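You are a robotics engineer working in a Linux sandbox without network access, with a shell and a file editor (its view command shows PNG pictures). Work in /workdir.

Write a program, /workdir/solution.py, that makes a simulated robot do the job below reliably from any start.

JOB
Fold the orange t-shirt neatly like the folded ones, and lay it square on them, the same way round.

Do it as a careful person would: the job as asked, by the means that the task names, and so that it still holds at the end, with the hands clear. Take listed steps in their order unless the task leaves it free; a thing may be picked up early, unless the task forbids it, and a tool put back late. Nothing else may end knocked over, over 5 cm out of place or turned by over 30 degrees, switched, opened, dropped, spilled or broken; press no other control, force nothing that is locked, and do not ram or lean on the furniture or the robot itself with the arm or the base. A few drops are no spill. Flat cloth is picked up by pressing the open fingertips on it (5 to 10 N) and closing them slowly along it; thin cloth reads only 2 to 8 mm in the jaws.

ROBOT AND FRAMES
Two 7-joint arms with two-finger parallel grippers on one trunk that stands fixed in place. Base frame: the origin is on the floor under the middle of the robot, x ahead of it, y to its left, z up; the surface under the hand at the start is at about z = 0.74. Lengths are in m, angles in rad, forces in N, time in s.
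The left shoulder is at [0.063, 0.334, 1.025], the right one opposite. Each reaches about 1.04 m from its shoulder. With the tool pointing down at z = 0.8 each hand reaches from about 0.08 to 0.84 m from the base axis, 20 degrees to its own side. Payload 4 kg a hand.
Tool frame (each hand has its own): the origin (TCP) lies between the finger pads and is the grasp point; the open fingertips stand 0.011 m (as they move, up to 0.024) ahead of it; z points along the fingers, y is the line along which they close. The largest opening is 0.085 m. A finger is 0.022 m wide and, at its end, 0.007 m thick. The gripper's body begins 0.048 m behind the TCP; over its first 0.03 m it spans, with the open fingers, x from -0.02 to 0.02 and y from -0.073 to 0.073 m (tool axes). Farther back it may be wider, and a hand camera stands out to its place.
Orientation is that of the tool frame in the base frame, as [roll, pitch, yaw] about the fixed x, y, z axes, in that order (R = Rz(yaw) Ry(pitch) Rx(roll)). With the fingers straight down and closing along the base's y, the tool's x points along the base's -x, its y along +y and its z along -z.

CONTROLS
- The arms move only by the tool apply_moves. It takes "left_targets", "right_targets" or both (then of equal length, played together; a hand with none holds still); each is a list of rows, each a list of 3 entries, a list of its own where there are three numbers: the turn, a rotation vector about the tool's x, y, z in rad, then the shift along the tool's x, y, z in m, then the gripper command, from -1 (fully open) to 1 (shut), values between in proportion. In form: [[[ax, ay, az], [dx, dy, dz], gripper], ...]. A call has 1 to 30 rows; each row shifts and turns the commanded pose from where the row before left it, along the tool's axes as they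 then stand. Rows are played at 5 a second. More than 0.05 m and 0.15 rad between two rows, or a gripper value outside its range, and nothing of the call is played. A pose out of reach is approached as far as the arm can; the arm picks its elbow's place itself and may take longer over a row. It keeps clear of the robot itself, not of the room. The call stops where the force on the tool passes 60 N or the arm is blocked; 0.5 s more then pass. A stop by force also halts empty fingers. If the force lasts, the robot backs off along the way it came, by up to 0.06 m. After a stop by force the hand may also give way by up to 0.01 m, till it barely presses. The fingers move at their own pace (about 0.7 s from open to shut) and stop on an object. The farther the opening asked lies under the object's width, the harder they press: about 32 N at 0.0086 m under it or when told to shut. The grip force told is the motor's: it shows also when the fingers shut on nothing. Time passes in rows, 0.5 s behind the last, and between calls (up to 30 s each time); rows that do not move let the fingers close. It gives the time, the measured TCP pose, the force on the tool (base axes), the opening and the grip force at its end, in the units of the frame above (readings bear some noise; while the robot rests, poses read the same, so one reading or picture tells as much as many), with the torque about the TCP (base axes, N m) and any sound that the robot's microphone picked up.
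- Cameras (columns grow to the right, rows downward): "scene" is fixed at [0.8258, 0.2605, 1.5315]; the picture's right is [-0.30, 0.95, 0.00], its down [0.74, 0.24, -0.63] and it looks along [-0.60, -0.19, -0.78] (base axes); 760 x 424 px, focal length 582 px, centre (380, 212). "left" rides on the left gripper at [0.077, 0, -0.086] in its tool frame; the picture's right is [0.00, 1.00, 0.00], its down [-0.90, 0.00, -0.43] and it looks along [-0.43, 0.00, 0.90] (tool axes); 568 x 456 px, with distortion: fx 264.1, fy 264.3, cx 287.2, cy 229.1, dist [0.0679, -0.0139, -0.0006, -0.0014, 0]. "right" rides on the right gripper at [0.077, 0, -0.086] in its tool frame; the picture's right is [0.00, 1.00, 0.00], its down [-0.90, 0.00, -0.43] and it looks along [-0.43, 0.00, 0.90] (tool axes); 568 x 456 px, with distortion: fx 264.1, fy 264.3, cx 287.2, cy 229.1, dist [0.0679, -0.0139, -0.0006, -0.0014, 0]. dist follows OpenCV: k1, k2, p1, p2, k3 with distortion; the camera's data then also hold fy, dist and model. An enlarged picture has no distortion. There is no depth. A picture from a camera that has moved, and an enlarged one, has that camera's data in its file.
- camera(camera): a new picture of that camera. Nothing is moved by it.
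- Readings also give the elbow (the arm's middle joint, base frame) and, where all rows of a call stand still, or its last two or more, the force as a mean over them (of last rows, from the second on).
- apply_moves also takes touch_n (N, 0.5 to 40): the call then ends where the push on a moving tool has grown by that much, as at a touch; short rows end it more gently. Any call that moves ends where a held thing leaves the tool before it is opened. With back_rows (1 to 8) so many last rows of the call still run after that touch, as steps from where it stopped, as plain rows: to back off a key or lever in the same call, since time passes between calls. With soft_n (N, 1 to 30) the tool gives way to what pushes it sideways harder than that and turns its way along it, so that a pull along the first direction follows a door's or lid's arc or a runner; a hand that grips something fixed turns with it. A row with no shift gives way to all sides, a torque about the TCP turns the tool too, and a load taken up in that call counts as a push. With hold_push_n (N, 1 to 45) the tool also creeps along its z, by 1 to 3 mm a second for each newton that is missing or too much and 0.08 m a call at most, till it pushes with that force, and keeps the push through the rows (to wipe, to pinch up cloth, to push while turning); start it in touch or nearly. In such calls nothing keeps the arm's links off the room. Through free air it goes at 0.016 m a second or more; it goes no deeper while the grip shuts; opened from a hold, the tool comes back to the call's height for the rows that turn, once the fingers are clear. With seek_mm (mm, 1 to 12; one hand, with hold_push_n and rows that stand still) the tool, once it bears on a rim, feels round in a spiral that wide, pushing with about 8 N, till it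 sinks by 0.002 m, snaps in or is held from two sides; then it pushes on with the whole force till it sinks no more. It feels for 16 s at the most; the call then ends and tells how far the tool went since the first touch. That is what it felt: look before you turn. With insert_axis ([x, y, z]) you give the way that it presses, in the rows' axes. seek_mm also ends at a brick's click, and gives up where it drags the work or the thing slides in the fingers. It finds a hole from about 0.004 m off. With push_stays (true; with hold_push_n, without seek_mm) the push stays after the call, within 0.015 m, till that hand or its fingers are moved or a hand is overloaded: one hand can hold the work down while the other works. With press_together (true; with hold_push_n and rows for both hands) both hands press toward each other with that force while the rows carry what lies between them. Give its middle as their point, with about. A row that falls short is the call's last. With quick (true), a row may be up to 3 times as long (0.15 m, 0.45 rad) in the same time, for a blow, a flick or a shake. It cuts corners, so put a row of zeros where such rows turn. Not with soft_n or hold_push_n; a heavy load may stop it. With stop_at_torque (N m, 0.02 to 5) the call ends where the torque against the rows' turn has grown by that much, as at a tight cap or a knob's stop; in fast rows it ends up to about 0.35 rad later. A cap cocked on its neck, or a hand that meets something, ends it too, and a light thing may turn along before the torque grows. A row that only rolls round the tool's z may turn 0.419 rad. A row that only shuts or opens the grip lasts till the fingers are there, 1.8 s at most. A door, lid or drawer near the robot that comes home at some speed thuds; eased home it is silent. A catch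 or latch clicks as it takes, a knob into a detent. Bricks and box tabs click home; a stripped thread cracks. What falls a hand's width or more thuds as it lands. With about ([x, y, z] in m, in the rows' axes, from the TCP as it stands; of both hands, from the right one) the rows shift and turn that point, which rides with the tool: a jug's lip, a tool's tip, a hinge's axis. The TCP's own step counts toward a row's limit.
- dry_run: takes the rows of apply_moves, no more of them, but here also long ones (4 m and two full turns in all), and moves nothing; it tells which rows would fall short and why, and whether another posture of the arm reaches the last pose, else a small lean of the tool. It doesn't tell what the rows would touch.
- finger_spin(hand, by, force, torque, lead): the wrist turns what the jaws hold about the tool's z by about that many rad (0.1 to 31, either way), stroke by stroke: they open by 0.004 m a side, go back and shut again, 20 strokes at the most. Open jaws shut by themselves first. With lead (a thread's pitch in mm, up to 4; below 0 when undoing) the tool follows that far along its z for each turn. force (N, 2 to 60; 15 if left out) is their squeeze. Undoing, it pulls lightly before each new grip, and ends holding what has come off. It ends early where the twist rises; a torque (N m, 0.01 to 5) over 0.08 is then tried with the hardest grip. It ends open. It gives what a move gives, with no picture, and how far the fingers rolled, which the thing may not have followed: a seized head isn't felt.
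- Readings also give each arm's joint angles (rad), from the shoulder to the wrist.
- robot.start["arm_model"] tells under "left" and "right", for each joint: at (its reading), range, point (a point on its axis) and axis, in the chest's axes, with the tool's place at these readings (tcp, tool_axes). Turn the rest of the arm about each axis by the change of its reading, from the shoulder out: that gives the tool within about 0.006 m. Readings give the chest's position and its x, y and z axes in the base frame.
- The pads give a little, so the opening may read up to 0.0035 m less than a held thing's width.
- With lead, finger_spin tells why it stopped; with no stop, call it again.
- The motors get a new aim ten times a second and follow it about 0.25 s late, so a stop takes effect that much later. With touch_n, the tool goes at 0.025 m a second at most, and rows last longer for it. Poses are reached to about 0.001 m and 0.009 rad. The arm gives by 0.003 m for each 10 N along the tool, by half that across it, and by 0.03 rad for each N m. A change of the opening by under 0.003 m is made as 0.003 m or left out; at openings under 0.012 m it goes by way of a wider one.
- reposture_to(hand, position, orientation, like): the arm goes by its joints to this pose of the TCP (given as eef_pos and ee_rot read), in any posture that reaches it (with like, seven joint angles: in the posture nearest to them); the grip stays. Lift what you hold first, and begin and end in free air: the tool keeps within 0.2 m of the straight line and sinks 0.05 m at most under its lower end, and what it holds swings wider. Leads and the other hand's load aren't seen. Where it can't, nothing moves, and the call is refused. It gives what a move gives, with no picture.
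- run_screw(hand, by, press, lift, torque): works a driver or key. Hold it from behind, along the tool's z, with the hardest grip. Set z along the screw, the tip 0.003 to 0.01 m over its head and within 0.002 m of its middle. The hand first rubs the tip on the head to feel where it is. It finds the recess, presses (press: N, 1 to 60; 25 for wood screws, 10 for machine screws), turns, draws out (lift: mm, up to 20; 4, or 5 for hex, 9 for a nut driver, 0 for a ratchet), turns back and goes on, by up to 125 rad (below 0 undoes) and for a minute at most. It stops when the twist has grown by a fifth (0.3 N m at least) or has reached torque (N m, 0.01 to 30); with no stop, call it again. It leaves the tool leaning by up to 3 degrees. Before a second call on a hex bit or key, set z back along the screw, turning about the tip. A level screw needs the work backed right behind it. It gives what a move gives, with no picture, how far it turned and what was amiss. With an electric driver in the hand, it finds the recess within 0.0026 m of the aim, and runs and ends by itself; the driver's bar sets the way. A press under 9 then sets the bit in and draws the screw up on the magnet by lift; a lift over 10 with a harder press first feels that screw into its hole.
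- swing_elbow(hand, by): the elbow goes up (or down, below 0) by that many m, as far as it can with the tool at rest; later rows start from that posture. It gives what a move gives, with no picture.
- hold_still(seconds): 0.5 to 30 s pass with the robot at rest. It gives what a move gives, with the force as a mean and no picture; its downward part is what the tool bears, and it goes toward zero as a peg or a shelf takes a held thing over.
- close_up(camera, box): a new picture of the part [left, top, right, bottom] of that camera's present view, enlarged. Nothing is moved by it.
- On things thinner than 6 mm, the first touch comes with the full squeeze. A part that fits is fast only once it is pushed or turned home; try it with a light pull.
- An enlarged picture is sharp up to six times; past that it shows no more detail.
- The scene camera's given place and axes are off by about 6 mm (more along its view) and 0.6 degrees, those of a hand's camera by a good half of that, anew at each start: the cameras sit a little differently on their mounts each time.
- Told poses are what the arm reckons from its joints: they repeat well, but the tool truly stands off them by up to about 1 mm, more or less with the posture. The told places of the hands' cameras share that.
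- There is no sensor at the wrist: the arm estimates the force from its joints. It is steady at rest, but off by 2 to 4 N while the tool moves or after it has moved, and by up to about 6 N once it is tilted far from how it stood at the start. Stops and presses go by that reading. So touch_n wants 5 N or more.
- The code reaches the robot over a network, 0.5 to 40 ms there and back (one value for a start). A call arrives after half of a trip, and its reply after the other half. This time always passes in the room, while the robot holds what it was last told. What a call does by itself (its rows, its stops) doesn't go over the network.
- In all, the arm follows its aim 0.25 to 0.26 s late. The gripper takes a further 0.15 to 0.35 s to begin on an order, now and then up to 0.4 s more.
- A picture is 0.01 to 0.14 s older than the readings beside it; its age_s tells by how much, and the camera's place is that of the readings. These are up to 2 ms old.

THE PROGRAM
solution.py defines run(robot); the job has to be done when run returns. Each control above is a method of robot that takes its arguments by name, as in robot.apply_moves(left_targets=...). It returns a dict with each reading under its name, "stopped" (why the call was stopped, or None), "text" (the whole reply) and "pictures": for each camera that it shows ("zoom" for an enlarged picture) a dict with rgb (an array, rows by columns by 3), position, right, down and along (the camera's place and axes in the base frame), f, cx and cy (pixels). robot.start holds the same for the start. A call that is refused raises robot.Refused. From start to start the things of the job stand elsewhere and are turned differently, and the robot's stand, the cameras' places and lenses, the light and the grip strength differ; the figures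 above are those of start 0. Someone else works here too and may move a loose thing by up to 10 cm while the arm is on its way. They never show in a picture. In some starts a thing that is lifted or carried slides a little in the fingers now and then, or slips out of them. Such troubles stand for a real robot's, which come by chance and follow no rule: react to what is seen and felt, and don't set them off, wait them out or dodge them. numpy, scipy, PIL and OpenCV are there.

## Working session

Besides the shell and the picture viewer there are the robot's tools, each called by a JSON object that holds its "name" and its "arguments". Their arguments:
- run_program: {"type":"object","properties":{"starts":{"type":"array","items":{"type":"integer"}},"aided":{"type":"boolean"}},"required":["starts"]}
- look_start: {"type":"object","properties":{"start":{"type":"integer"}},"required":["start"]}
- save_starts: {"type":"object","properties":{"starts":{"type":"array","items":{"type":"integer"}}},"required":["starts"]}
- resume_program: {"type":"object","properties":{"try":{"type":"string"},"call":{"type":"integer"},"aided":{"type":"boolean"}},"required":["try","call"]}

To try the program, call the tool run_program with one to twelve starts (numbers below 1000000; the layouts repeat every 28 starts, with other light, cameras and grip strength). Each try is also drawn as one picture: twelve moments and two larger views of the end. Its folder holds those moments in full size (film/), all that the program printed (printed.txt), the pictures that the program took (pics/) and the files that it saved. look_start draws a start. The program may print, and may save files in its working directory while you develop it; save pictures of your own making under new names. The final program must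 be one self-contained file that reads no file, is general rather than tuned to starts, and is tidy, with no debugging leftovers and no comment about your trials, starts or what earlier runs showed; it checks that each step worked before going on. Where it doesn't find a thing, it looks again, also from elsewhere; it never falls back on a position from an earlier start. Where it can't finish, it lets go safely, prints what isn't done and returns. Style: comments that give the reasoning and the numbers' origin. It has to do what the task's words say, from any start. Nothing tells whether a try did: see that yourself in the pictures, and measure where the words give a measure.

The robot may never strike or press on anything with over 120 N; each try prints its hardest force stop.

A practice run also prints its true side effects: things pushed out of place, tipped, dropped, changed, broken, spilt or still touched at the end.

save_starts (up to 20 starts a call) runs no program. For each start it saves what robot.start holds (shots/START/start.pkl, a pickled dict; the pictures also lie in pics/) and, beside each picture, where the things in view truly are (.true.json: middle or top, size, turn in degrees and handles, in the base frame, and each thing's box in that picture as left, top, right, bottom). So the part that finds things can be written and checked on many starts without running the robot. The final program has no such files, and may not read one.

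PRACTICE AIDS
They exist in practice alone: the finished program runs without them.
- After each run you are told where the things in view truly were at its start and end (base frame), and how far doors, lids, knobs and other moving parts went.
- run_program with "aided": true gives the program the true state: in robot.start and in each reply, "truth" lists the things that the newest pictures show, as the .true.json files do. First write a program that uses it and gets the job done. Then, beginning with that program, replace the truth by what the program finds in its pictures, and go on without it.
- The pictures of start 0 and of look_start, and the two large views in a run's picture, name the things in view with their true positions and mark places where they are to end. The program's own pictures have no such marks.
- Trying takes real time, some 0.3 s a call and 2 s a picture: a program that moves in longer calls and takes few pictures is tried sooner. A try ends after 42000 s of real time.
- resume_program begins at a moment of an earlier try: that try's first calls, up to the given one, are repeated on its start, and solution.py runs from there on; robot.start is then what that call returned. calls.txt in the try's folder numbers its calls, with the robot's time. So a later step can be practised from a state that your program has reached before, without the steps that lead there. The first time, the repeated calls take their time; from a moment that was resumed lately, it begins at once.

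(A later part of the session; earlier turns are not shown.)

```bash
cd /workdir && sed -n 1,330p dev/src/d_job.py
```

```text
# ---------------------------------------------------------------- the job

# The shirt as it lies flat, measured in pictures from above; a sleeve's tip stands out from the body.
SHIRT_LENGTH, SHIRT_WIDTH, SLEEVE = 0.68, 0.47, 0.07
# A pinch takes the more sheets, the wider and deeper it is: (opening, depth, least reading of the jaws).
# Each sheet adds 0.0014 to the reading, and a pinch doubles what it takes, so the doubled shirt needs most.
LIGHT_PINCH, FULL_PINCH = (0.04, 0.002, 0.0008), (0.07, 0.0035, 0.0054)
V = dict(near=0.0, force=None, ahead=0.007)


class Job:
    def __init__(self, robot):
        self.arms = Arms(robot)
        self.pile = self.corner = None                  # the pile, and the corner by which it is followed
        self.view = self.shirt = None                   # the last look and the shirt's mask in it
        self.near = self.far = None                     # x of the table's edges
        self.shirt_y = None                             # where to look for the shirt
        self.grasps, self.lifted, self.ways_tried = {}, False, []

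    # ---- looking

    def scan(self, hand, y):
        """Three overlapping pictures that cover the table's depth."""
        pictures = []
        for x in (0.62, 0.40, 0.90):
            self.arms.travel(hand, *view_pose(hand, (x, y)))
            pictures.append(self.arms.picture(hand))
        return pictures

    def park(self, hand, y):
        self.arms.travel(hand, *view_pose(hand, (0.58, SIDE[hand] * max(0.33, SIDE[hand] * y + 0.45))))

    def survey(self):
        """Find the table, the pile and the shirt. Of two orange things the squarer is the pile."""
        for left, right in ((0.3, -0.25), (0.5, -0.1), (0.15, -0.45)):
            self.park("right", left)
            pictures = self.scan("left", left) + self.scan("right", right)
            view = TopView(pictures)
            patches = sorted(view.patches()[:2], key=lambda mask: box_of(mask)[3])
            if len(patches) == 2 and all(view.cut_off(mask) < 0.02 for mask in patches):
                self.near, self.far = find_table(pictures, GRID[patches[0] | patches[1]])
                self.shirt_y = GRID[patches[0]][:, 1].mean()
                if self.look_at_pile(box_of(patches[1])[0]):
                    return
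        raise Trouble("the shirt and the pile were not both found")

    def pile_pictures(self, centre):
        """Two pictures 0.16 apart, the second nearer the shoulder, so that it is in reach too."""
        self.park("left", centre[1])
        outward = np.sign(centre[1] - SHOULDER["right"][1])
        position, turn = view_pose("right", centre + [0, 0.08 * outward])
        pictures = []
        for shift in (0.0, -0.16 * outward):
            self.arms.travel("right", position + [0, shift, 0], turn)
            pictures.append(self.arms.picture("right"))
        return pictures

    def look_at_pile(self, rough):
        """Measure the pile; where it isn't wholly in view, centre on what is and look again."""
        for _ in range(3):
            pictures = self.pile_pictures(rough.origin)
            pile = measure_pile(pictures, rough)
            corner = pile and near_right_corner(pictures, pile)
            if corner:
                self.pile, self.corner = pile, corner
                return True
            boxes = [box_of(mask)[0] for mask in TopView(pictures).patches()]
            near = [box for box in boxes if np.linalg.norm(box.origin - rough.origin) < 0.15]
            if not near:
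                break
            rough = near[0]
        return False

    def follow_pile(self):
        """Someone may have moved the pile. Its corner repeats within 3 mm and 1 degree."""
        for _ in range(2):
            pile, old = self.pile, self.corner
            new = near_right_corner(self.pile_pictures(pile.origin), pile)
            if not new or np.linalg.norm(new.origin - old.origin) < 0.008 and abs(new.heading - old.heading) < 2.5:
                return
            origin, heading = new.point(*old.local(pile.origin)), pile.heading + new.heading - old.heading
            self.pile, self.corner = Pile(origin, heading, pile.length, pile.width, pile.top), new

    def look(self):
        """Look at the shirt from above; from elsewhere if it lies to one side or doesn't show."""
        for shift in (0.0, 0.0, 0.3, -0.3):
            y = self.shirt_y + shift
            self.park("right", y)
            view = TopView(self.scan("left", y), pile=self.pile)
            if view.patches():
                self.view, self.shirt = view, view.patches()[0]
                self.shirt_y = GRID[self.shirt][:, 1].mean()
                if abs(self.shirt_y - y) < 0.15:
                    return
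        raise Trouble("the shirt is not to be seen")

    def side_edge(self, frame, side, start, end):
        """The shirt's left (1) or right (-1) edge between two distances behind a frame's origin,
        as (slope, offset) in that frame, or None where the pile or the table's edge hides it."""
        ahead = -np.arange(start, end, 0.01)
        ahead = ahead[frame.point(ahead, 0)[:, 0] > self.near + 0.03]
        return straight_line(ahead, side * self.view.edge(self.shirt, frame.point(ahead, 0), side * frame.left))

    def collar(self):
        """The collar's middle. Where a tip is turned over, the neckline makes no bay; the
        shoulders still slope away from it, so the middle of the farthest 0.025 serves."""
        collar = find_collar(self.shirt, 0)
        cloth = GRID[self.shirt]
        end = cloth[:, 0].max()
        if collar is None or collar[0] < end - 0.03:
            collar = np.array([end, cloth[cloth[:, 0] > end - 0.025, 1].mean()])
        return collar

    def lies_spread(self):
        """Whether the shirt is as wide as its body and covers half of what it covers when flat."""
        cloth = GRID[self.shirt]
        return np.ptp(cloth[:, 1]) > SHIRT_WIDTH and len(cloth) * CELL ** 2 > 0.5 * SHIRT_WIDTH * SHIRT_LENGTH

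    def flat_frame(self):
        """The frame at the collar of the shirt if it lies flat, collar away from the robot; or None."""
        collar = self.collar()
        frame = Frame(collar, 0)
        # Between 0.32 and 0.52 behind the collar the outline is the body's, clear of the sleeves.
        edges = {side: self.side_edge(frame, side, 0.32, 0.52) for side in (1, -1)}
        edges = {side: np.polyval(line, -0.42) for side, line in edges.items() if line}
        if not edges or len(edges) == 2 and edges[1] - edges[-1] < 0.85 * SHIRT_WIDTH:
            return None
        middle = np.mean([edge - side * SHIRT_WIDTH / 2 for side, edge in edges.items()])
        frame = Frame(collar, azimuth_of([0.42, -middle]))
        # Shoulders that lie flat end 0.03 behind the collar's tips at the fold lines.
        shoulders = self.view.edge(self.shirt, frame.point(0, np.array([-0.5, 0.5]) * self.pile.width), frame.ahead)
        return frame if abs(frame.heading) < 20 and not np.any(shoulders < -0.07) else None

    def doubled_frame(self):
        """The frame on the cross fold, behind the collar, and its distance from the collar;
        None unless the shirt lies doubled to the pile's length."""
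        frame, left = Frame(self.collar(), 0), np.arange(-0.15, 0.19, 0.01)
        fold = straight_line(left, self.view.edge(self.shirt, frame.point(0, left), -frame.ahead))
        if not fold:
            return None
        heading = np.degrees(np.arctan(fold[0]))
        length = fold[1] * np.cos(np.radians(heading))
        if abs(heading) > 15 or abs(length - self.pile.length) > 0.022:
            return None
        return Frame(frame.origin - length * direction(heading), heading), length

    def lies_as_seen(self):
        """Whether the outline round both pinches, now seen from close by, is where it was.
        The view from so low differs in up to a fifth of the cells where cloth is heaped."""
        for hand, grasp in self.grasps.items():
            view = TopView([self.arms.picture(hand)], pile=self.pile)
            window = view.seen & self.view.seen & (np.linalg.norm(GRID - grasp.xy, axis=-1) < 0.11)
            window &= GRID[..., 0] > self.near
            if np.count_nonzero(window & (view.orange != self.shirt)) > 0.2 * np.count_nonzero(window):
                return False
        return True

    # ---- pinching, carrying, letting go

    def take(self, plan, pinch):
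        """Pinch the shirt with both hands where `plan` says, in its order. If the shirt was moved
        while they were on their way, look and plan anew."""
        self.grasps, confirmed = plan(), False
        for looks_left in (2, 1, 0):
            if max(grasp.excess for grasp in self.grasps.values()) > 0.02:
                raise Trouble("the shirt lies out of reach")
            if next(iter(self.grasps)) == "right":
                self.park("left", self.shirt_y)
            for hand, grasp in self.grasps.items():
                hover = hover_pose(hand, grasp.xy, TABLE + 0.2, grasp.turn, self.other_arm(hand))
                self.arms.travel(hand, *hover, opening=pinch[0])
                self.arms.unwind(hand, *hover)
                self.arms.go({hand: grasp.pose(0.09)})
            if confirmed or not looks_left or self.lies_as_seen():
                break
            self.rise(0.1)
            self.look()
            earlier, self.grasps = self.grasps, plan()
            confirmed = all(np.linalg.norm(earlier[hand].xy - self.grasps[hand].xy) < 0.015 for hand in HANDS)
        self.pinch(*pinch)

    def other_arm(self, hand):
        other = HANDS[hand == "left"]
        return arm_points(other, *self.arms.aim[other][:2])

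    def pinch(self, opening, depth, least):
        """Press the fingertips on the cloth, close them along it and lift by 0.03; a hand that has
        too little lets go and tries wider and deeper, twice at most, as each try leaves a ridge. The last rows down are short, to touch gently.
        A path that ends 2 to 4 mm under the table's top presses with 4 to 10 N, as the arm gives.
        Rows that only close would each wait for the fingers, so they also sway by half a mm."""
        hands = HANDS

        def at(height, width, shift=0.0):
            return {hand: (*self.grasps[hand].pose(height, shift), width) for hand in hands}
        for tries_left in (2, 1, 0):
            rows = round(opening / 0.013)
            closing = [at(-depth, opening * max(0, 1 - row / rows), 0.0005 * (-1) ** row) for row in range(1, rows + 5)]
            self.arms.go(*(at(height, opening) for height in (0.05, 0.016, 0.008, 0.003, -depth)),
                         *closing, at(0.015, 0), at(0.03, 0))
            hands = [hand for hand in HANDS if self.arms.reading[hand + "_gripper_width"] < least]
            if not hands:
                return
            if tries_left:
                opening, depth = min(opening + 0.007, FULL_OPENING), depth + 0.0007
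                self.arms.go(at(0.01, 0), *(at(height, opening) for height in (0.01, 0.03, 0.05, 0.05)))
        for hand in hands:
            if not self.arms.holds(hand):
                raise Trouble(f"the {hand} hand cannot pinch the cloth")

    def carry(self, *stops, step=Arms.ROW_SHIFT):
        self.lifted = True
        self.arms.go(*stops, step=step)
        for hand in HANDS:
            if not self.arms.holds(hand):
                raise Trouble(f"the cloth slipped from the {hand} hand")

    def abreast(self, frame, half, z, turns):
        """The stop with the hands `half` to either side of a frame's origin, and clear of the pile.
        `turns` holds their orientations for a frame that faces along x."""
        stop, other = {}, None
        for hand in HANDS:
            xy = frame.point(0, SIDE[hand] * half)
            height = max(z, self.pile.top + 0.02) if self.pile.covers(xy, 0.02) else z
            floor = self.pile.top if self.pile.covers(xy, 0.15) else TABLE
            stop[hand] = carry_pose(hand, xy, height, rotation(UP, frame.heading) @ turns[hand], floor, other)
            other = arm_points(hand, *stop[hand])
        return stop

    def farthest(self, frame, ahead, half, z, turns):
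        """The largest distance along a frame, up to `ahead`, at which both hands reach abreast."""
        for ahead in ahead - np.arange(0, 0.5, 0.01):
            stop = self.abreast(Frame(frame.point(ahead, 0), frame.heading), half, z, turns)
            if all(np.linalg.norm(arm_joints(hand, *stop[hand])[2] - SHOULDER[hand]) <= EASY_SPAN for hand in HANDS):
                break
        return ahead

    def let_go(self, outward):
        """Open a little and leave sideways over the cloth's edge, so that the finger that is
        inside the fold doesn't lift it."""
        start = {hand: self.arms.aim[hand] for hand in HANDS}
        self.arms.go(*({hand: (position + [*(out * outward), up], turn, 0.035) for hand, (position, turn, _) in start.items()}
                       for out, up in ((0, 0.001), (0.001, 0.002), (0.002, 0.003), (0.015, 0.005), (0.025, 0.015), (0.03, 0.035))))
        self.rise(0.08)

    def put_down(self, lead):
        """After trouble. A shirt in the air is laid beside the pile, drawn out along `lead`, the way
        in which its held part belongs, so that it keeps its print up and its collar away."""
        tips = {hand: position + TIP_AHEAD * turn[:, 2] for hand, (position, turn, _) in self.arms.aim.items()}
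        if self.lifted:
            middle, place = (tips["left"] + tips["right"]) / 2, np.array([self.near + 0.3, self.lane(0.31)])
            self.shirt_y = place[1]
            self.arms.go(*({hand: carry_pose(hand, (tips[hand] - middle)[:2] + place + along * lead, z, tool(grasp.yaw))
                            for hand, grasp in self.grasps.items()}
                           for along, z in ((-0.15, max(middle[2], TABLE + 0.3)), (0.15, TABLE + 0.06))))
        if min(opening for _, _, opening in self.arms.aim.values()) < FULL_OPENING:
            self.let_go(lead)

    def rise(self, height):
        """Lift both hands. Where they stand in line, the near one has reached in under the other
        arm, and withdraws toward its own side."""
        stop, other = {}, None
        in_line = abs(self.arms.aim["left"][0][1] - self.arms.aim["right"][0][1]) < 0.15
        for hand in self.grasps:
            position, turn, _ = self.arms.aim[hand]
            tip = position + TIP_AHEAD * turn[:, 2]
            aside = 0.22 * SIDE[hand] if in_line and stop else 0.0
            stop[hand] = hover_pose(hand, tip[:2] + [0, aside], tip[2] + height, turn, other)
            other = arm_points(hand, *stop[hand])
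        self.arms.go(stop)

    # ---- the steps

    def lane(self, clearance, least=0.0):
        """The y of a line along x that lies `clearance` left of the pile, and not right of `least`."""
        return max(least, self.pile.corners()[:, 1].max() + clearance)

    def in_reach(self, hand):
        """The part of the shirt that a hand reaches when it leans by 45 degrees at most."""
        return self.shirt & (np.linalg.norm(GRID - SHOULDER[hand][:2], axis=-1) < 0.94)

    def spread(self):
        """Hang the shirt by its outermost tips and lay it down away from the robot, hem first."""
        def plan():
            # 0.024 inside the outline, both fingers stand on cloth.
            return {hand: Grasp(hand, outermost(self.in_reach(hand), direction(90 * SIDE[hand]), 0.024), 90 * SIDE[hand])
                    for hand in HANDS}
        self.take(plan, LIGHT_PINCH)
        turns = {hand: tool(self.grasps[hand].yaw) for hand in HANDS}
        line = Frame((0, self.lane(0.31, 0.05)), 0)
        start = self.near + 0.10

        def at(x, height, half=0.26):
            # The sleeve ends are 0.57 apart, less what the pinches gather.
            x = self.farthest(line, min(x, self.far - 0.12), half, TABLE + height, turns)
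            return self.abreast(Frame(line.point(x, 0), 0), half, TABLE + height, turns)
        # From the sleeves the hem hangs 0.54 lower. Leading by more than the hands sink drags it flat.
        self.carry(at(start + 0.15, 0.29, 0.24), at(start + 0.03, 0.58), at(start, 0.55), at(start + 0.05, 0.48),
                   at(start + 0.30, 0.36), at(start + 0.50, 0.10), at(start + 0.52, 0.05))
        self.let_go(line.ahead)
        self.shirt_y = line.origin[1]

    def lay_flat(self):
        """Hang the shirt by its hem corners, swing the collar out and draw the hem back over the table."""
        def plan():
            corners = {hand: outermost(self.shirt, direction(135 * SIDE[hand]), 0.0) for hand in HANDS}
            hem = Frame((0, 0), np.clip(azimuth_of(corners["left"] - corners["right"]) - 90, -30, 30))
            # The fingers close along the hem: 0.016 keeps their width on cloth, 0.012 more their opening.
            return {hand: Grasp(hand, outermost(self.shirt, direction(hem.heading + 135 * SIDE[hand]), 0.016)
                                - SIDE[hand] * 0.012 * hem.left, hem.heading) for hand in HANDS}
        self.take(plan, LIGHT_PINCH)
        hem = self.grasps["left"].xy - self.grasps["right"].xy
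        # A corner may lie turned under, so the hem is not pulled wider than it lay. A pinch that reads
        # more than front and back has gathered some of the hem, about 0.01 for each further sheet;
        # unless the hands give that much, the taut hem pulls the cloth out of the jaws.
        gathered = sum(max(0.0, self.arms.reading[hand + "_gripper_width"] - 0.0035) for hand in HANDS) * 0.011 / 0.0014
        half = (np.clip(np.linalg.norm(hem), SHIRT_WIDTH - 0.12, SHIRT_WIDTH - 0.055) - min(gathered, 0.03)) / 2
        turns = {hand: tool(self.grasps[hand].yaw - np.clip(azimuth_of(hem) - 90, -30, 30)) for hand in HANDS}
        line = Frame((0, self.lane(0.28)), 0)

        def at(x, height):
            return self.abreast(Frame(line.point(x, 0), 0), half, TABLE + height, turns)
        # The collar is to land so far out that the hem stays on the table after a last drag of
        # 0.06. What the reach lacks, a swing makes up: the collar goes on by about 0.35 s times
        # the speed at which the hands stop.
        hang, drag = SHIRT_LENGTH + 0.025, 0.06
        landing = self.near + SHIRT_LENGTH + drag
        turning = self.farthest(line, min(landing - 0.05, self.far - 0.11), half, TABLE + hang, turns)
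        step = np.clip((landing - 0.12 - turning) / 0.35 * 0.2, Arms.ROW_SHIFT, 0.09)
        landing = min(landing, turning + 0.35 * step / 0.2)
```

```bash
cd /workdir && sed -n 330,800p dev/src/d_job.py
```

```text
        landing = min(landing, turning + 0.35 * step / 0.2)
        self.carry(at(min(GRID[self.shirt][:, 0].min() + 0.1, turning - 0.3), 0.3), at(turning - 0.3, hang))
        self.carry(at(turning, hang), at(turning, hang), at(turning - 0.04, hang - 0.17), step=step)
        # At these distances from the collar the hanging part is taut enough to leave no pleat.
        # The hands stay 0.22 from the robot's middle; what is slack then falls over the table's edge.
        self.carry(*(at(max(landing - back, 0.22), height)
                     for back, height in ((0.46, 0.33), (drag + 0.57, 0.2), (drag + 0.66, 0.025))))
        self.let_go(-line.ahead)
        self.shirt_y = line.origin[1]

    def double(self):
        """Lift the shirt at the cross fold and lay it down again with its lower half underneath."""
        def plan():
            frame = self.flat_frame()
            if not frame:
                raise Trouble("the shirt does not lie flat")
            fold = Frame(frame.point(-self.pile.length, 0), frame.heading)
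            points, grasps = fold.point(np.linspace(-0.025, 0.025, 6), 0), {}
            for hand in HANDS:
                way = SIDE[hand] * fold.left
                edges = self.view.edge(self.shirt, points, way)
                edge = np.nanmedian(edges) if np.isfinite(edges).any() else SHIRT_WIDTH / 2 - 0.02
                grasps[hand] = Grasp(hand, fold.origin + (edge - 0.018) * way, azimuth_of(way))
            return grasps
        self.take(plan, LIGHT_PINCH)
        left, right = (self.grasps[hand].xy for hand in HANDS)
        fold, half = Frame((left + right) / 2, azimuth_of(left - right) - 90), np.linalg.norm(left - right) / 2 + 0.002
        turns = {hand: tool(self.grasps[hand].yaw - fold.heading) for hand in HANDS}
        # Beside the pile. Where that is too far left for the right hand, the right flap may lie on the
        # pile, as long as the open fingers have 0.06 between it and the fold line.
        line = Frame((0, min(self.lane(0.26, -0.05), self.lane(self.pile.width / 2 + 0.06, 0.37))), 0)
        hang, end = TABLE + self.pile.length + 0.06, self.near + 0.08
        start = self.farthest(line, end + 0.40, half, hang, turns)
        lift = [self.abreast(Frame(fold.point(ahead, 0), fold.heading), half, z, turns) for ahead, z in ((0.01, TABLE + 0.1), (0.04, hang - 0.05))]
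        self.carry(*lift, *(self.abreast(Frame(line.point(start - before, 0), 0), half, hang, turns) for before in (0.03, 0.01, 0, 0)))
        self.carry(*(self.abreast(Frame(line.point(min(start, end + before), 0), 0), half, TABLE + height, turns)
                     for before, height in ((0.38, 0.37), (0.31, 0.28), (0.23, 0.2), (0.06, 0.06), (0, 0.02))))
        self.let_go(-line.ahead)
        self.shirt_y = line.origin[1]

    def path_onto_pile(self, grasps, line, length, side):
        """Three legs for the fold line on one side (1 left, -1 right): over the pile, down to the
        pile's opposite edge, and back to its own. Cloth that touches stays where it is while the hands
        go sideways as fast as they sink; so the shirt comes in hanging free, and both later legs run
        at 45 degrees."""
        pile, body = self.pile, self.pile.width
        flap = (SHIRT_WIDTH - body) / 2 + SLEEVE
        # The cross fold bulges by 0.007 beyond the near pinch when it is laid down again.
        middle, edge = (Frame(pile.point(V["ahead"] - length / 2, left), pile.heading) for left in (0, -side * body / 2))
        # The fold is as wide as it is high, and the way back draws it in; so the flap goes 0.02 farther out.
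        over = 0.02
        clear, first = pile.top + body + flap + 0.01, side * (flap - over)
        legs = ([(line, -side * 0.04, TABLE + 0.13), (line, -side * 0.095 - 0.055, clear - 0.1), (middle, body / 2 + 0.025, clear),
                 *((edge, first + before, clear) for before in (0.03, 0.01, 0))],
                [(edge, side * (across - over), pile.top + body + up)
                 for across, up in ((flap - 0.01, flap - 0.01), (0.08, 0.08), (0.01, 0.01), (0, -0.02))],
                [(edge, side * across, pile.top + height) for across, height in (
                    (0.02, body - 0.035), (0.11, body - 0.115), (0.18, body - 0.195), (body - 0.025, 0.022))])

        def stop_at(x, y, z, heading, leaning):
            stop, other = {}, None
            hanging = np.clip((z - pile.top - 0.03) / 0.1, 0, 1)
            for (hand, grasp), taut, sag in zip(grasps.items(), (0.003, -0.003), (0.01, 0.0)):
                twist = -side * V["near"] * (other is not None) * (1 - leaning) * np.clip((z - pile.top - 0.03) / 0.2, 0, 1)
                xy = Frame((x, y), heading).point(line.local(grasp.xy)[0] + taut, twist)
                turn = tool(grasp.yaw + heading - line.heading, leaning * grasp.lean)
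                # A near hand that tips forward by 15 degrees pleats the cross fold; so it reaches across by rolling.
                aside = bearing(hand, xy) - heading
                toward = heading + 90 * np.sign(aside) if other is not None and abs(aside) > 35 else None
                position, turn = carry_pose(hand, xy, z, turn, pile.top + 0.02, other, toward)
                # The shirt must hang square. The far end, which bears the sleeves, sags by 0.01; and where
                # the jaws are rolled by 30 degrees or more, the way round the lower finger takes 0.015.
                rolled = min(1.0, 2 * abs(turn[2, 1]))
                stop[hand] = position + UP * hanging * (sag - 0.015 * rolled), turn
                other = arm_points(hand, *stop[hand])
            return stop
        # The hands straighten up on their way to the pile, where the arms have more room.
        # A hand's lean must suit every place on the way, so the stops lie 0.08 apart at most.
        last, path = None, []
        for leg in legs:
            path.append([])
            for frame, left, z in leg:
                station = np.array([*frame.point(0, left), z, frame.heading, frame is line])
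                last = station if last is None else last
                count = int(np.linalg.norm((station - last)[:3]) / 0.08) + 1
                path[-1] += [stop_at(*between) for between in np.linspace(last, station, count + 1)[1:]]
                last = station
        return path

    def fold_onto_pile(self):
        """Hang the doubled shirt by one of its long fold lines and lay it on the pile in a zigzag.
        The hands stand in line; of both fold lines and both orders of the hands, the easiest is taken."""
        legs = lead = None
        failed = list(self.ways_tried)

        def plan():
            nonlocal legs, lead
            doubled = self.doubled_frame()
            if not doubled:
                raise Trouble("the shirt does not lie doubled")
            frame, length = doubled
            options = []
            for side, (far, near) in product((1, -1), (HANDS[::-1], HANDS)):
                line = Frame(frame.point(0, side * (self.pile.width / 2 + 0.003)), frame.heading)
                # The far pinch must take the lower half too, which ends at the hem.
                shoulder = self.view.edge(self.shirt, line.origin[None], line.ahead)[0]
                far_end = np.nanmin([shoulder, SHIRT_LENGTH - length - 0.006])
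                grasps = {far: Grasp(far, line.point(far_end - 0.03, 0), line.heading)}
                above = arm_points(far, *grasps[far].pose(0.06))
                grasps[near] = Grasp(near, line.point(0.022, 0), line.heading, other=above)
                if any(self.pile.covers(grasp.xy, 0.045) for grasp in grasps.values()):
                    continue
                path = self.path_onto_pile(grasps, line, length, side)
                excess = max(max(strain(far, *stop[far]), strain(near, *stop[near], arm_points(far, *stop[far])))
                             for leg in path for stop in leg)
                # At the pile's right edge the left hand would lean low over the shirt, so that way costs more.
                cost = excess + sum(grasp.cost for grasp in grasps.values()) + 0.03 * (side == -1) + 0.1 * failed.count((side, far))
                cost -= 0.08 * (V["force"] == (side, far))
                options.append((cost, grasps, path, (side, far)))
                LOG('   option', side, far, round(options[-1][0], 3), round(excess, 3), [(round(g.excess, 3), round(g.yaw), g.lean) for g in grasps.values()], round(length, 3), round(frame.heading, 1), round(shoulder, 3))
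            if not options:
                raise Trouble("the shirt lies too far on the pile to be pinched")
            _, grasps, legs, way = min(options, key=lambda option: option[0])
            self.ways_tried.append(way)
            lead = way[0] * self.pile.left
            LOG('   chosen', *way)
            for h, g in grasps.items(): LOG('   lean', h, g.lean, round(g.yaw), *[' '.join('%d/%d' % (np.degrees(np.arctan2(st[h][1][:2, 2] @ self.pile.left, -st[h][1][2, 2])), np.degrees(np.arcsin(st[h][1][:2, 2] @ self.pile.ahead))) for st in leg) + ' |' for leg in legs], round(legs[-1][-1][h][0][2] - self.pile.top, 3))
            return grasps
        self.take(plan, FULL_PINCH)
        self.carry(*legs[0])
        for leg in legs[1:]:
            self.carry(*leg, step=0.03)
        self.let_go(lead)

    # ---- the order of the steps, with their checks

    def check_packet(self):
        """Seen from above, shirt and pile must make one rectangle of the pile's size, with a collar at
        its far end; and 0.025 inside the pile's edges the cloth must now be a shirt's thickness higher."""
        pile, pictures = self.pile, self.pile_pictures(self.pile.origin)
        packet = measure_pile(pictures, pile)
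        if not packet or np.abs(np.subtract(pile.local(packet.corners()), pile.local(pile.corners()))).max() > 0.025:
            raise Trouble("the shirt lies on the pile, but stands out over its edges")
        inner = pile.width / 2 - 0.025
        if min(height_of(pictures, pile, (-0.14, 0.1), left) for left in ((-inner, 0.024 - inner), (inner - 0.024, inner))) < pile.top + 0.01:
            raise Trouble("the shirt lies on the pile, but does not cover it")

    def do(self):
        """Before each step, look whether the last one left the shirt as this one needs it. If not, or
        if the shirt was dropped, the round begins anew with spreading; four rounds are allowed for."""
        steps = ((self.spread, lambda: True, direction(0)), (self.lay_flat, self.lies_spread, direction(180)),
                 (self.double, self.flat_frame, direction(180)), (self.fold_onto_pile, self.doubled_frame, direction(90)))
        self.survey()
        done, failed, again = 0, None, False
        for count in range(4 * len(steps)):
            if count:
                self.follow_pile()
            self.look()
            if not steps[done][1]():
                print(f"The shirt is not ready for {steps[done][0].__name__}.")
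                # Where it lies lengthwise but askew, its hem corners show, and laying it flat gets a second try.
                again = done == 2 and not again and np.ptp(GRID[self.shirt][:, 0]) > 0.8 * SHIRT_LENGTH
                done = 1 if again else 0
            step, _, lead = steps[done]
            self.lifted = False
            try:
                step()
                done, failed = done + 1, None
            except Trouble as trouble:
                print(f"In {step.__name__}: {trouble}.")
                self.put_down(lead)
                # A shirt that wasn't lifted lies as it did, and the step gets a second try.
                done, failed = 0 if self.lifted or failed == step else done, step
            if done == len(steps):
                return self.check_packet()
        raise Trouble("the shirt is not folded and not on the pile")

    def give_up(self):
        """Open both hands where they are, and lift them clear if they are low."""
        try:
            for height in (0.0, 0.0, 0.0, 0.1):
                self.arms.go({hand: (position + UP * height * (position[2] < TABLE + 0.2), turn, FULL_OPENING)
                              for hand, (position, turn, _) in self.arms.aim.items()})
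        except (Trouble, self.arms.robot.Refused) as trouble:
            print(f"The hands could not be lifted clear: {trouble}.")


def run(robot):
    job = Job(robot)
    try:
        job.do()
        print("The shirt lies folded on the pile.")
    except (Trouble, robot.Refused) as trouble:
        print(f"Not done: {trouble}.")
        job.give_up()
```

```bash
cd /workdir && for s in 1029 1033 1021; do echo == $s; cat runs/035_start$s/printed.txt; tail -n 45 runs/035_start$s/log.txt | cut -c1-260; done
```

```text
== 1029
Not done: the shirt lies on the pile, but stands out over its edges.
>> carry
#117 [ 3746s] t=221.1 apply24 l [0.355, -0.41, 1.218] w=0.0059 F=[4.0, 1.3, 4.3] r [0.614, -0.491, 1.255] w=0.0076 F=[-3.6, 0.6, -0.8] 
       J [0.72, 0.81, -0.69, 0.7, -0.21, 0.92, -0.75] [-0.36, 0.54, -0.24, 0.5, 0.16, 1.8, 0.01]
       T {'centre': [0.513, -0.47, 1.076], 'corners': [[0.704, -0.503, 1.081], [0.33, -0.409, 1.216], [0.34, -0.483, 1.15], [0.673, -0.548, 0.911]], 'top_z': 1.288, 'own_corners': [[0.675, -0.532, 0.921], [0.607, -0.493, 1.18], [0.55, -0.502, 1.074], [0.602, -
#118 camera scene
#119 camera left
#120 camera right
>> carry
#121 [ 3873s] t=224.6 apply11 l [0.384, -0.265, 1.036] w=0.0059 F=[2.8, 2.1, 1.4] r [0.648, -0.326, 1.056] w=0.0076 F=[-1.5, -2.8, 0.6] 
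       J [0.88, 0.85, -0.37, 0.66, 0.12, 1.47, -0.87] [-0.09, 0.73, -0.26, 0.78, 0.18, 1.64, -0.31]
       T {'centre': [0.534, -0.33, 0.906], 'corners': [[0.707, -0.282, 0.873], [0.363, -0.255, 1.019], [0.427, -0.398, 0.808], [0.687, -0.416, 0.785]], 'top_z': 1.08, 'own_corners': [[0.68, -0.392, 0.781], [0.631, -0.324, 0.983], [0.581, -0.351, 0.873], [0.604
#122 camera scene
#123 camera left
#124 camera right
>> carry
#125 [ 3995s] t=228.6 apply16 l [0.331, -0.514, 0.818] w=0.0059 F=[2.0, 1.9, 2.6] r [0.59, -0.587, 0.814] w=0.0079 F=[1.0, 3.6, 4.3] 
       J [0.94, 1.36, -0.62, 0.63, -0.01, 0.6, -0.67] [-0.56, 0.9, -0.22, 1.24, 0.19, 1.02, 0.11]
       T {'centre': [0.499, -0.465, 0.796], 'corners': [[0.683, -0.356, 0.786], [0.369, -0.339, 0.797], [0.308, -0.538, 0.792], [0.665, -0.588, 0.784]], 'top_z': 0.838, 'own_corners': [[0.682, -0.406, 0.781], [0.585, -0.546, 0.794], [0.553, -0.443, 0.799], [0.
#126 camera scene
#127 camera left
#128 camera right
#129 [ 4073s] t=231.1 apply6 l [0.325, -0.542, 0.854] w=0.0347 F=[1.7, 2.1, 4.3] r [0.583, -0.618, 0.847] w=0.0347 F=[0.3, -0.5, -0.3] 
       J [1.03, 1.4, -0.59, 0.36, -0.0, 0.78, -0.74] [-0.62, 0.88, -0.24, 1.18, 0.21, 1.12, 0.15]
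       T {'centre': [0.499, -0.467, 0.793], 'corners': [[0.683, -0.356, 0.785], [0.369, -0.336, 0.796], [0.301, -0.557, 0.792], [0.608, -0.648, 0.795]], 'top_z': 0.827, 'own_corners': [[0.683, -0.405, 0.781], [0.587, -0.541, 0.794], [0.554, -0.441, 0.8], [0.60
#130 [ 4080s] t=233.7 apply6 l [0.325, -0.323, 0.932] w=0.0347 F=[2.5, 2.6, 3.9] r [0.583, -0.618, 0.927] w=0.0347 F=[-0.3, -1.4, -0.9] 
       J [0.52, 0.9, -0.79, 1.47, -0.09, 0.35, -0.6] [-0.62, 0.8, -0.25, 1.06, 0.18, 1.3, 0.18]
>> check_packet
#131 [ 4088s] t=238.2 repos0 l [0.517, 0.33, 1.202] w=0.0347 F=[0.1, 1.3, 0.8] r [0.583, -0.618, 0.927] w=0.0347 F=[0.1, -1.0, -0.1] 
       J [-0.01, 0.25, -0.0, 1.08, -0.0, 1.66, 0.0] [-0.62, 0.8, -0.25, 1.06, 0.18, 1.3, 0.18]
#132 [ 4092s] t=240.4 apply1 l [0.518, 0.33, 1.204] w=0.0848 F=[-0.6, 0.8, 2.0] r [0.583, -0.618, 0.927] w=0.0347 F=[-0.2, -0.8, 0.0] 
       J [-0.0, 0.25, -0.0, 1.07, 0.0, 1.66, 0.0] [-0.62, 0.8, -0.25, 1.06, 0.18, 1.3, 0.18]
#133 [ 4096s] t=242.5 apply8 l [0.518, 0.33, 1.204] w=0.0848 F=[-1.7, 0.8, 1.6] r [0.437, -0.536, 1.204] w=0.0851 F=[-0.2, -2.1, 0.3] 
       J [-0.0, 0.25, -0.0, 1.07, 0.0, 1.66, 0.0] [-0.81, 0.21, -0.34, 1.14, -0.01, 1.66, 0.48]
#134 camera right
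#135 [ 4102s] t=244.6 apply4 l [0.518, 0.33, 1.204] w=0.0848 F=[-1.4, 1.6, 1.8] r [0.44, -0.375, 1.203] w=0.0851 F=[-0.9, -1.3, 0.0] 
       J [-0.0, 0.25, -0.0, 1.07, 0.0, 1.66, 0.0] [-0.55, 0.09, -0.46, 1.28, 0.02, 1.63, 0.1]
#136 camera right
#137 [ 4105s] t=245.7 apply1 l [0.518, 0.33, 1.204] w=0.0848 F=[-1.4, 1.6, 1.8] r [0.44, -0.375, 1.203] w=0.0851 F=[-0.9, -1.2, -0.2] 
       J [-0.0, 0.25, -0.0, 1.07, 0.0, 1.66, 0.0] [-0.55, 0.09, -0.46, 1.28, 0.02, 1.63, 0.1]
#138 [ 4106s] t=246.4 apply1 l [0.518, 0.33, 1.204] w=0.0848 F=[-1.3, 1.6, 1.8] r [0.44, -0.375, 1.203] w=0.0851 F=[-0.9, -1.1, -0.2] 
       J [-0.0, 0.25, -0.0, 1.07, 0.0, 1.66, 0.0] [-0.55, 0.09, -0.46, 1.28, 0.02, 1.63, 0.1]
#139 [ 4108s] t=247.1 apply1 l [0.518, 0.33, 1.204] w=0.0848 F=[-1.4, 1.6, 1.8] r [0.44, -0.375, 1.203] w=0.0851 F=[-0.8, -1.3, -0.2] 
       J [-0.0, 0.25, -0.0, 1.07, 0.0, 1.66, 0.0] [-0.55, 0.09, -0.46, 1.28, 0.02, 1.63, 0.1]
#140 [ 4109s] t=247.8 apply1 l [0.518, 0.33, 1.204] w=0.0848 F=[-1.4, 1.6, 1.8] r [0.44, -0.375, 1.203] w=0.0851 F=[-0.8, -1.2, 0.0] 
       J [-0.0, 0.25, -0.0, 1.07, 0.0, 1.66, 0.0] [-0.55, 0.09, -0.46, 1.28, 0.02, 1.63, 0.1]
== 1033
Not done: the shirt lies on the pile, but stands out over its edges.
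       T {'centre': [0.537, 0.071, 0.754], 'corners': [[0.727, -0.027, 0.778], [0.64, 0.313, 0.749], [0.351, 0.248, 0.755], [0.481, -0.123, 0.742]], 'top_z': 0.825, 'own_corners': [[0.64, 0.313, 0.749], [0.653, -0.036, 0.741], [0.604, -0.151, 0.751], [0.579, 0
   grasps {'right': ([0.664, -0.027], 0, 0, np.float64(0.0)), 'left': ([0.407, -0.027], 0, 0, np.float64(0.0))}
>> carry
#115 [ 4019s] t=226.3 apply23 l [0.402, -0.279, 1.231] w=0.0039 F=[2.1, 1.3, -0.7] r [0.667, -0.301, 1.264] w=0.0073 F=[-2.5, 0.4, -0.8] 
       J [0.59, 0.65, -0.76, 0.73, 0.11, 1.22, -1.07] [0.08, 0.51, 0.1, 0.55, -0.08, 1.66, -0.03]
       T {'centre': [0.56, -0.305, 1.096], 'corners': [[0.745, -0.266, 1.075], [0.395, -0.264, 1.248], [0.411, -0.336, 1.19], [0.685, -0.363, 0.896]], 'top_z': 1.285, 'own_corners': [[0.692, -0.352, 0.895], [0.704, -0.311, 1.183], [0.613, -0.335, 1.075], [0.61
#116 camera scene
#117 camera left
#118 camera right
>> carry
#119 [ 4098s] t=229.1 apply11 l [0.406, -0.124, 1.049] w=0.0036 F=[1.1, -0.8, 0.9] r [0.673, -0.131, 1.063] w=0.0073 F=[-1.3, -1.9, -0.1] 
       J [0.57, 0.63, -0.62, 1.08, 0.28, 1.4, -1.08] [0.34, 0.8, 0.09, 0.6, -0.07, 1.64, -0.3]
       T {'centre': [0.554, -0.145, 0.914], 'corners': [[0.666, -0.246, 0.781], [0.729, -0.084, 0.862], [0.386, -0.124, 0.847], [0.41, -0.208, 0.782]], 'top_z': 1.079, 'own_corners': [[0.671, -0.234, 0.781], [0.701, -0.134, 0.973], [0.61, -0.153, 0.866], [0.60
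#120 camera scene
#121 camera left
#122 camera right
>> carry
#123 [ 4228s] t=233.7 apply16 l [0.402, -0.388, 0.819] w=0.0036 F=[1.3, 1.9, 1.9] r [0.666, -0.402, 0.822] w=0.0073 F=[-1.7, 0.7, 1.3] 
       J [0.92, 1.23, -0.52, 0.61, 0.35, 1.02, -1.15] [-0.09, 0.92, 0.07, 1.16, -0.06, 1.07, 0.15]
       T {'centre': [0.546, -0.296, 0.796], 'corners': [[0.713, -0.421, 0.804], [0.689, -0.157, 0.795], [0.373, -0.191, 0.808], [0.384, -0.398, 0.789]], 'top_z': 0.848, 'own_corners': [[0.673, -0.236, 0.781], [0.69, -0.349, 0.79], [0.602, -0.25, 0.791], [0.609
#124 camera scene
#125 camera left
#126 camera right
#127 [ 4292s] t=235.7 apply6 l [0.401, -0.419, 0.853] w=0.0348 F=[0.3, -0.4, 0.4] r [0.666, -0.432, 0.856] w=0.0351 F=[-2.0, -0.4, 0.3] 
       J [1.02, 1.33, -0.52, 0.25, 0.34, 1.25, -1.11] [-0.14, 0.88, 0.07, 1.1, -0.06, 1.16, 0.19]
       T {'centre': [0.547, -0.298, 0.792], 'corners': [[0.715, -0.443, 0.791], [0.689, -0.157, 0.795], [0.374, -0.188, 0.807], [0.389, -0.434, 0.795]], 'top_z': 0.822, 'own_corners': [[0.673, -0.236, 0.781], [0.69, -0.348, 0.791], [0.602, -0.25, 0.791], [0.60
#128 [ 4310s] t=238.4 apply6 l [0.401, -0.199, 0.934] w=0.0348 F=[-0.3, 0.2, -0.5] r [0.667, -0.433, 0.936] w=0.0351 F=[-1.1, 0.7, 0.1] 
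       J [0.52, 0.75, -0.68, 1.36, 0.31, 0.84, -1.13] [-0.14, 0.82, 0.07, 0.97, -0.05, 1.35, 0.19]
>> check_packet
#129 [ 4318s] t=241.8 apply14 l [0.518, 0.33, 1.204] w=0.0853 F=[0.0, -0.1, -0.7] r [0.666, -0.433, 0.936] w=0.0351 F=[-2.2, 0.1, -1.0] 
       J [-0.42, 0.32, -0.67, 1.05, 0.23, 1.69, -0.16] [-0.14, 0.82, 0.07, 0.97, -0.05, 1.35, 0.19]
#130 [ 4324s] t=244.1 apply9 l [0.518, 0.33, 1.204] w=0.0853 F=[1.0, 0.6, -1.3] r [0.497, -0.206, 1.203] w=0.0853 F=[-2.3, 0.6, -1.7] 
       J [-0.42, 0.32, -0.67, 1.05, 0.23, 1.69, -0.17] [0.31, 0.25, 0.0, 1.08, 0.05, 1.67, -0.3]
#131 camera right
#132 [ 4328s] t=245.4 apply4 l [0.518, 0.33, 1.204] w=0.0853 F=[1.5, -0.1, -1.0] r [0.498, -0.369, 1.202] w=0.0853 F=[-1.5, 0.5, 0.2] 
       J [-0.42, 0.32, -0.67, 1.05, 0.23, 1.69, -0.17] [-0.02, 0.2, 0.11, 1.14, -0.05, 1.64, 0.12]
#133 camera right
#134 [ 4334s] t=247.8 apply1 l [0.518, 0.331, 1.204] w=0.0853 F=[1.0, -0.8, -1.2] r [0.498, -0.368, 1.202] w=0.0853 F=[-1.1, -0.4, 0.3] 
       J [-0.42, 0.32, -0.67, 1.05, 0.23, 1.69, -0.17] [-0.02, 0.2, 0.11, 1.14, -0.04, 1.64, 0.12]
#135 [ 4336s] t=248.5 apply1 l [0.518, 0.33, 1.204] w=0.0853 F=[1.1, -0.9, -1.3] r [0.498, -0.368, 1.202] w=0.0853 F=[-1.1, -0.4, 0.3] 
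       J [-0.42, 0.32, -0.67, 1.05, 0.23, 1.69, -0.17] [-0.02, 0.2, 0.11, 1.14, -0.04, 1.64, 0.12]
#136 [ 4338s] t=249.2 apply1 l [0.518, 0.33, 1.204] w=0.0853 F=[1.0, -0.8, -1.3] r [0.498, -0.368, 1.202] w=0.0853 F=[-1.1, -0.5, 0.2] 
       J [-0.42, 0.32, -0.67, 1.05, 0.23, 1.69, -0.17] [-0.02, 0.2, 0.11, 1.14, -0.04, 1.64, 0.12]
#137 [ 4339s] t=249.9 apply1 l [0.518, 0.33, 1.204] w=0.0853 F=[1.0, -0.8, -1.3] r [0.498, -0.368, 1.202] w=0.0853 F=[-1.1, -0.5, 0.3] 
       J [-0.42, 0.32, -0.67, 1.05, 0.23, 1.69, -0.17] [-0.02, 0.2, 0.11, 1.14, -0.04, 1.64, 0.12]
== 1021
In fold_onto_pile: the arms cannot follow the path.
The shirt lies folded on the pile.
#134 [ 3111s] t=238.1 apply3 l [0.417, 0.213, 0.855] w=0.0691 F=[0.5, 1.0, 1.4] r [0.673, 0.216, 0.856] w=0.0703 F=[0.8, 1.6, 0.3] 
       J [0.2, 0.36, -0.23, 2.2, 0.4, 0.44, -0.78] [0.88, 1.19, 0.12, 0.56, 0.27, 1.02, -0.84]
>> lies_as_seen
#135 camera right
#136 camera left
   seen True
#137 [ 3379s] t=243.6 apply16 l [0.417, 0.213, 0.796] w=0.0072 F=[1.1, 0.2, 0.4] r [0.672, 0.216, 0.794] w=0.0065 F=[1.0, 0.6, 1.0] 
       J [0.35, 0.51, -0.04, 2.27, 0.53, 0.19, -0.9] [0.89, 1.25, 0.14, 0.62, 0.28, 0.9, -0.88]
       T {'centre': [0.553, 0.094, 0.751], 'corners': [[0.642, -0.187, 0.747], [0.603, 0.379, 0.742], [0.393, 0.275, 0.761], [0.402, -0.137, 0.748]], 'top_z': 0.799, 'own_corners': [[0.684, 0.274, 0.754], [0.667, -0.089, 0.742], [0.633, -0.14, 0.741], [0.613, 
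   grasps {'right': ([0.676, 0.217], 7, 30, np.float64(0.0)), 'left': ([0.413, 0.213], 1, 12, np.float64(0.0))}
>> carry
#138 [ 3659s] t=249.5 apply27 l [0.468, -0.297, 1.223] w=0.0067 F=[4.6, -0.5, -0.7] r [0.725, -0.358, 1.259] w=0.0065 F=[-3.3, -0.4, -0.6] 
       J [0.5, 0.78, -0.68, 0.65, -0.22, 1.15, -0.69] [-0.05, 0.55, 0.0, 0.57, -0.01, 1.47, 0.01]
       T {'centre': [0.6, -0.354, 1.068], 'corners': [[0.752, -0.348, 1.226], [0.436, -0.297, 1.215], [0.454, -0.402, 0.896], [0.785, -0.415, 1.049]], 'top_z': 1.263, 'own_corners': [[0.741, -0.343, 1.169], [0.743, -0.363, 0.88], [0.644, -0.363, 0.78], [0.661,
#139 camera scene
#140 camera left
#141 camera right
>> carry
#142 [ 3820s] t=252.3 apply11 l [0.44, -0.462, 1.026] w=0.0067 F=[4.7, 0.5, -0.4] r [0.706, -0.521, 1.06] w=0.0065 F=[-4.1, 2.1, 0.6] 
       J [0.74, 1.13, -0.65, 0.62, -0.22, 0.76, -0.57] [-0.29, 0.83, 0.02, 0.57, -0.02, 1.57, 0.25]
       T {'centre': [0.575, -0.483, 0.899], 'corners': [[0.726, -0.403, 0.786], [0.457, -0.4, 0.81], [0.411, -0.513, 0.875], [0.746, -0.566, 0.842]], 'top_z': 1.063, 'own_corners': [[0.711, -0.499, 0.976], [0.727, -0.407, 0.799], [0.643, -0.362, 0.78], [0.634,
#143 camera scene
#144 camera left
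#145 camera right
>> carry
#146 [ 3959s] t=255.9 apply15 l [0.476, -0.213, 0.818] w=0.0072 F=[2.9, -3.5, 5.3] r [0.745, -0.253, 0.815] w=0.0065 F=[-2.3, -3.2, 2.4] 
       J [0.76, 1.04, -0.27, 0.93, 0.14, 1.08, -0.8] [0.12, 1.15, 0.03, 0.65, -0.02, 1.34, -0.15]
       T {'centre': [0.592, -0.346, 0.794], 'corners': [[0.776, -0.251, 0.8], [0.452, -0.203, 0.791], [0.416, -0.427, 0.811], [0.73, -0.499, 0.788]], 'top_z': 0.825, 'own_corners': [[0.741, -0.305, 0.781], [0.731, -0.39, 0.782], [0.642, -0.363, 0.78], [0.64, -
#147 camera scene
#148 camera left
#149 camera right
#150 [ 4014s] t=257.6 apply6 l [0.48, -0.181, 0.848] w=0.0352 F=[2.0, -0.2, -0.5] r [0.748, -0.222, 0.848] w=0.0355 F=[-1.2, -1.2, -0.2] 
       J [0.72, 0.96, -0.27, 1.01, 0.13, 1.09, -0.77] [0.16, 1.16, 0.04, 0.53, -0.03, 1.46, -0.19]
       T {'centre': [0.591, -0.346, 0.793], 'corners': [[0.773, -0.23, 0.791], [0.454, -0.193, 0.808], [0.416, -0.43, 0.807], [0.731, -0.499, 0.787]], 'top_z': 0.822, 'own_corners': [[0.741, -0.305, 0.781], [0.731, -0.39, 0.782], [0.642, -0.363, 0.78], [0.639,
#151 [ 4026s] t=260.1 apply6 l [0.481, 0.038, 0.928] w=0.0352 F=[0.4, -0.1, 1.1] r [0.709, -0.23, 0.928] w=0.0355 F=[-0.7, 0.7, 0.4] 
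       J [0.32, 0.57, -0.33, 1.52, 0.06, 1.01, -0.48] [0.16, 0.96, 0.03, 0.71, -0.02, 1.48, -0.19]
>> check_packet
#152 [ 4032s] t=262.4 apply9 l [0.52, 0.33, 1.203] w=0.0852 F=[-0.6, 1.8, 1.0] r [0.709, -0.23, 0.928] w=0.0355 F=[0.5, 1.2, 0.7] 
       J [-0.14, 0.27, -0.21, 1.06, 0.06, 1.66, -0.04] [0.16, 0.96, 0.03, 0.71, -0.02, 1.48, -0.19]
#153 [ 4038s] t=265.5 apply9 l [0.52, 0.33, 1.202] w=0.0852 F=[-0.7, 0.8, 1.2] r [0.552, -0.427, 1.202] w=0.0848 F=[0.4, 0.5, -0.2] 
       J [-0.14, 0.27, -0.21, 1.06, 0.06, 1.66, -0.04] [-0.2, 0.38, 0.04, 0.9, -0.05, 1.72, 0.22]
#154 camera right
#155 [ 4044s] t=267.6 apply4 l [0.52, 0.33, 1.202] w=0.0852 F=[0.0, 1.1, 1.3] r [0.55, -0.269, 1.203] w=0.0848 F=[-0.1, 0.4, 1.6] 
       J [-0.14, 0.27, -0.21, 1.06, 0.06, 1.66, -0.04] [0.12, 0.35, -0.02, 0.93, 0.03, 1.7, -0.13]
#156 camera right
```

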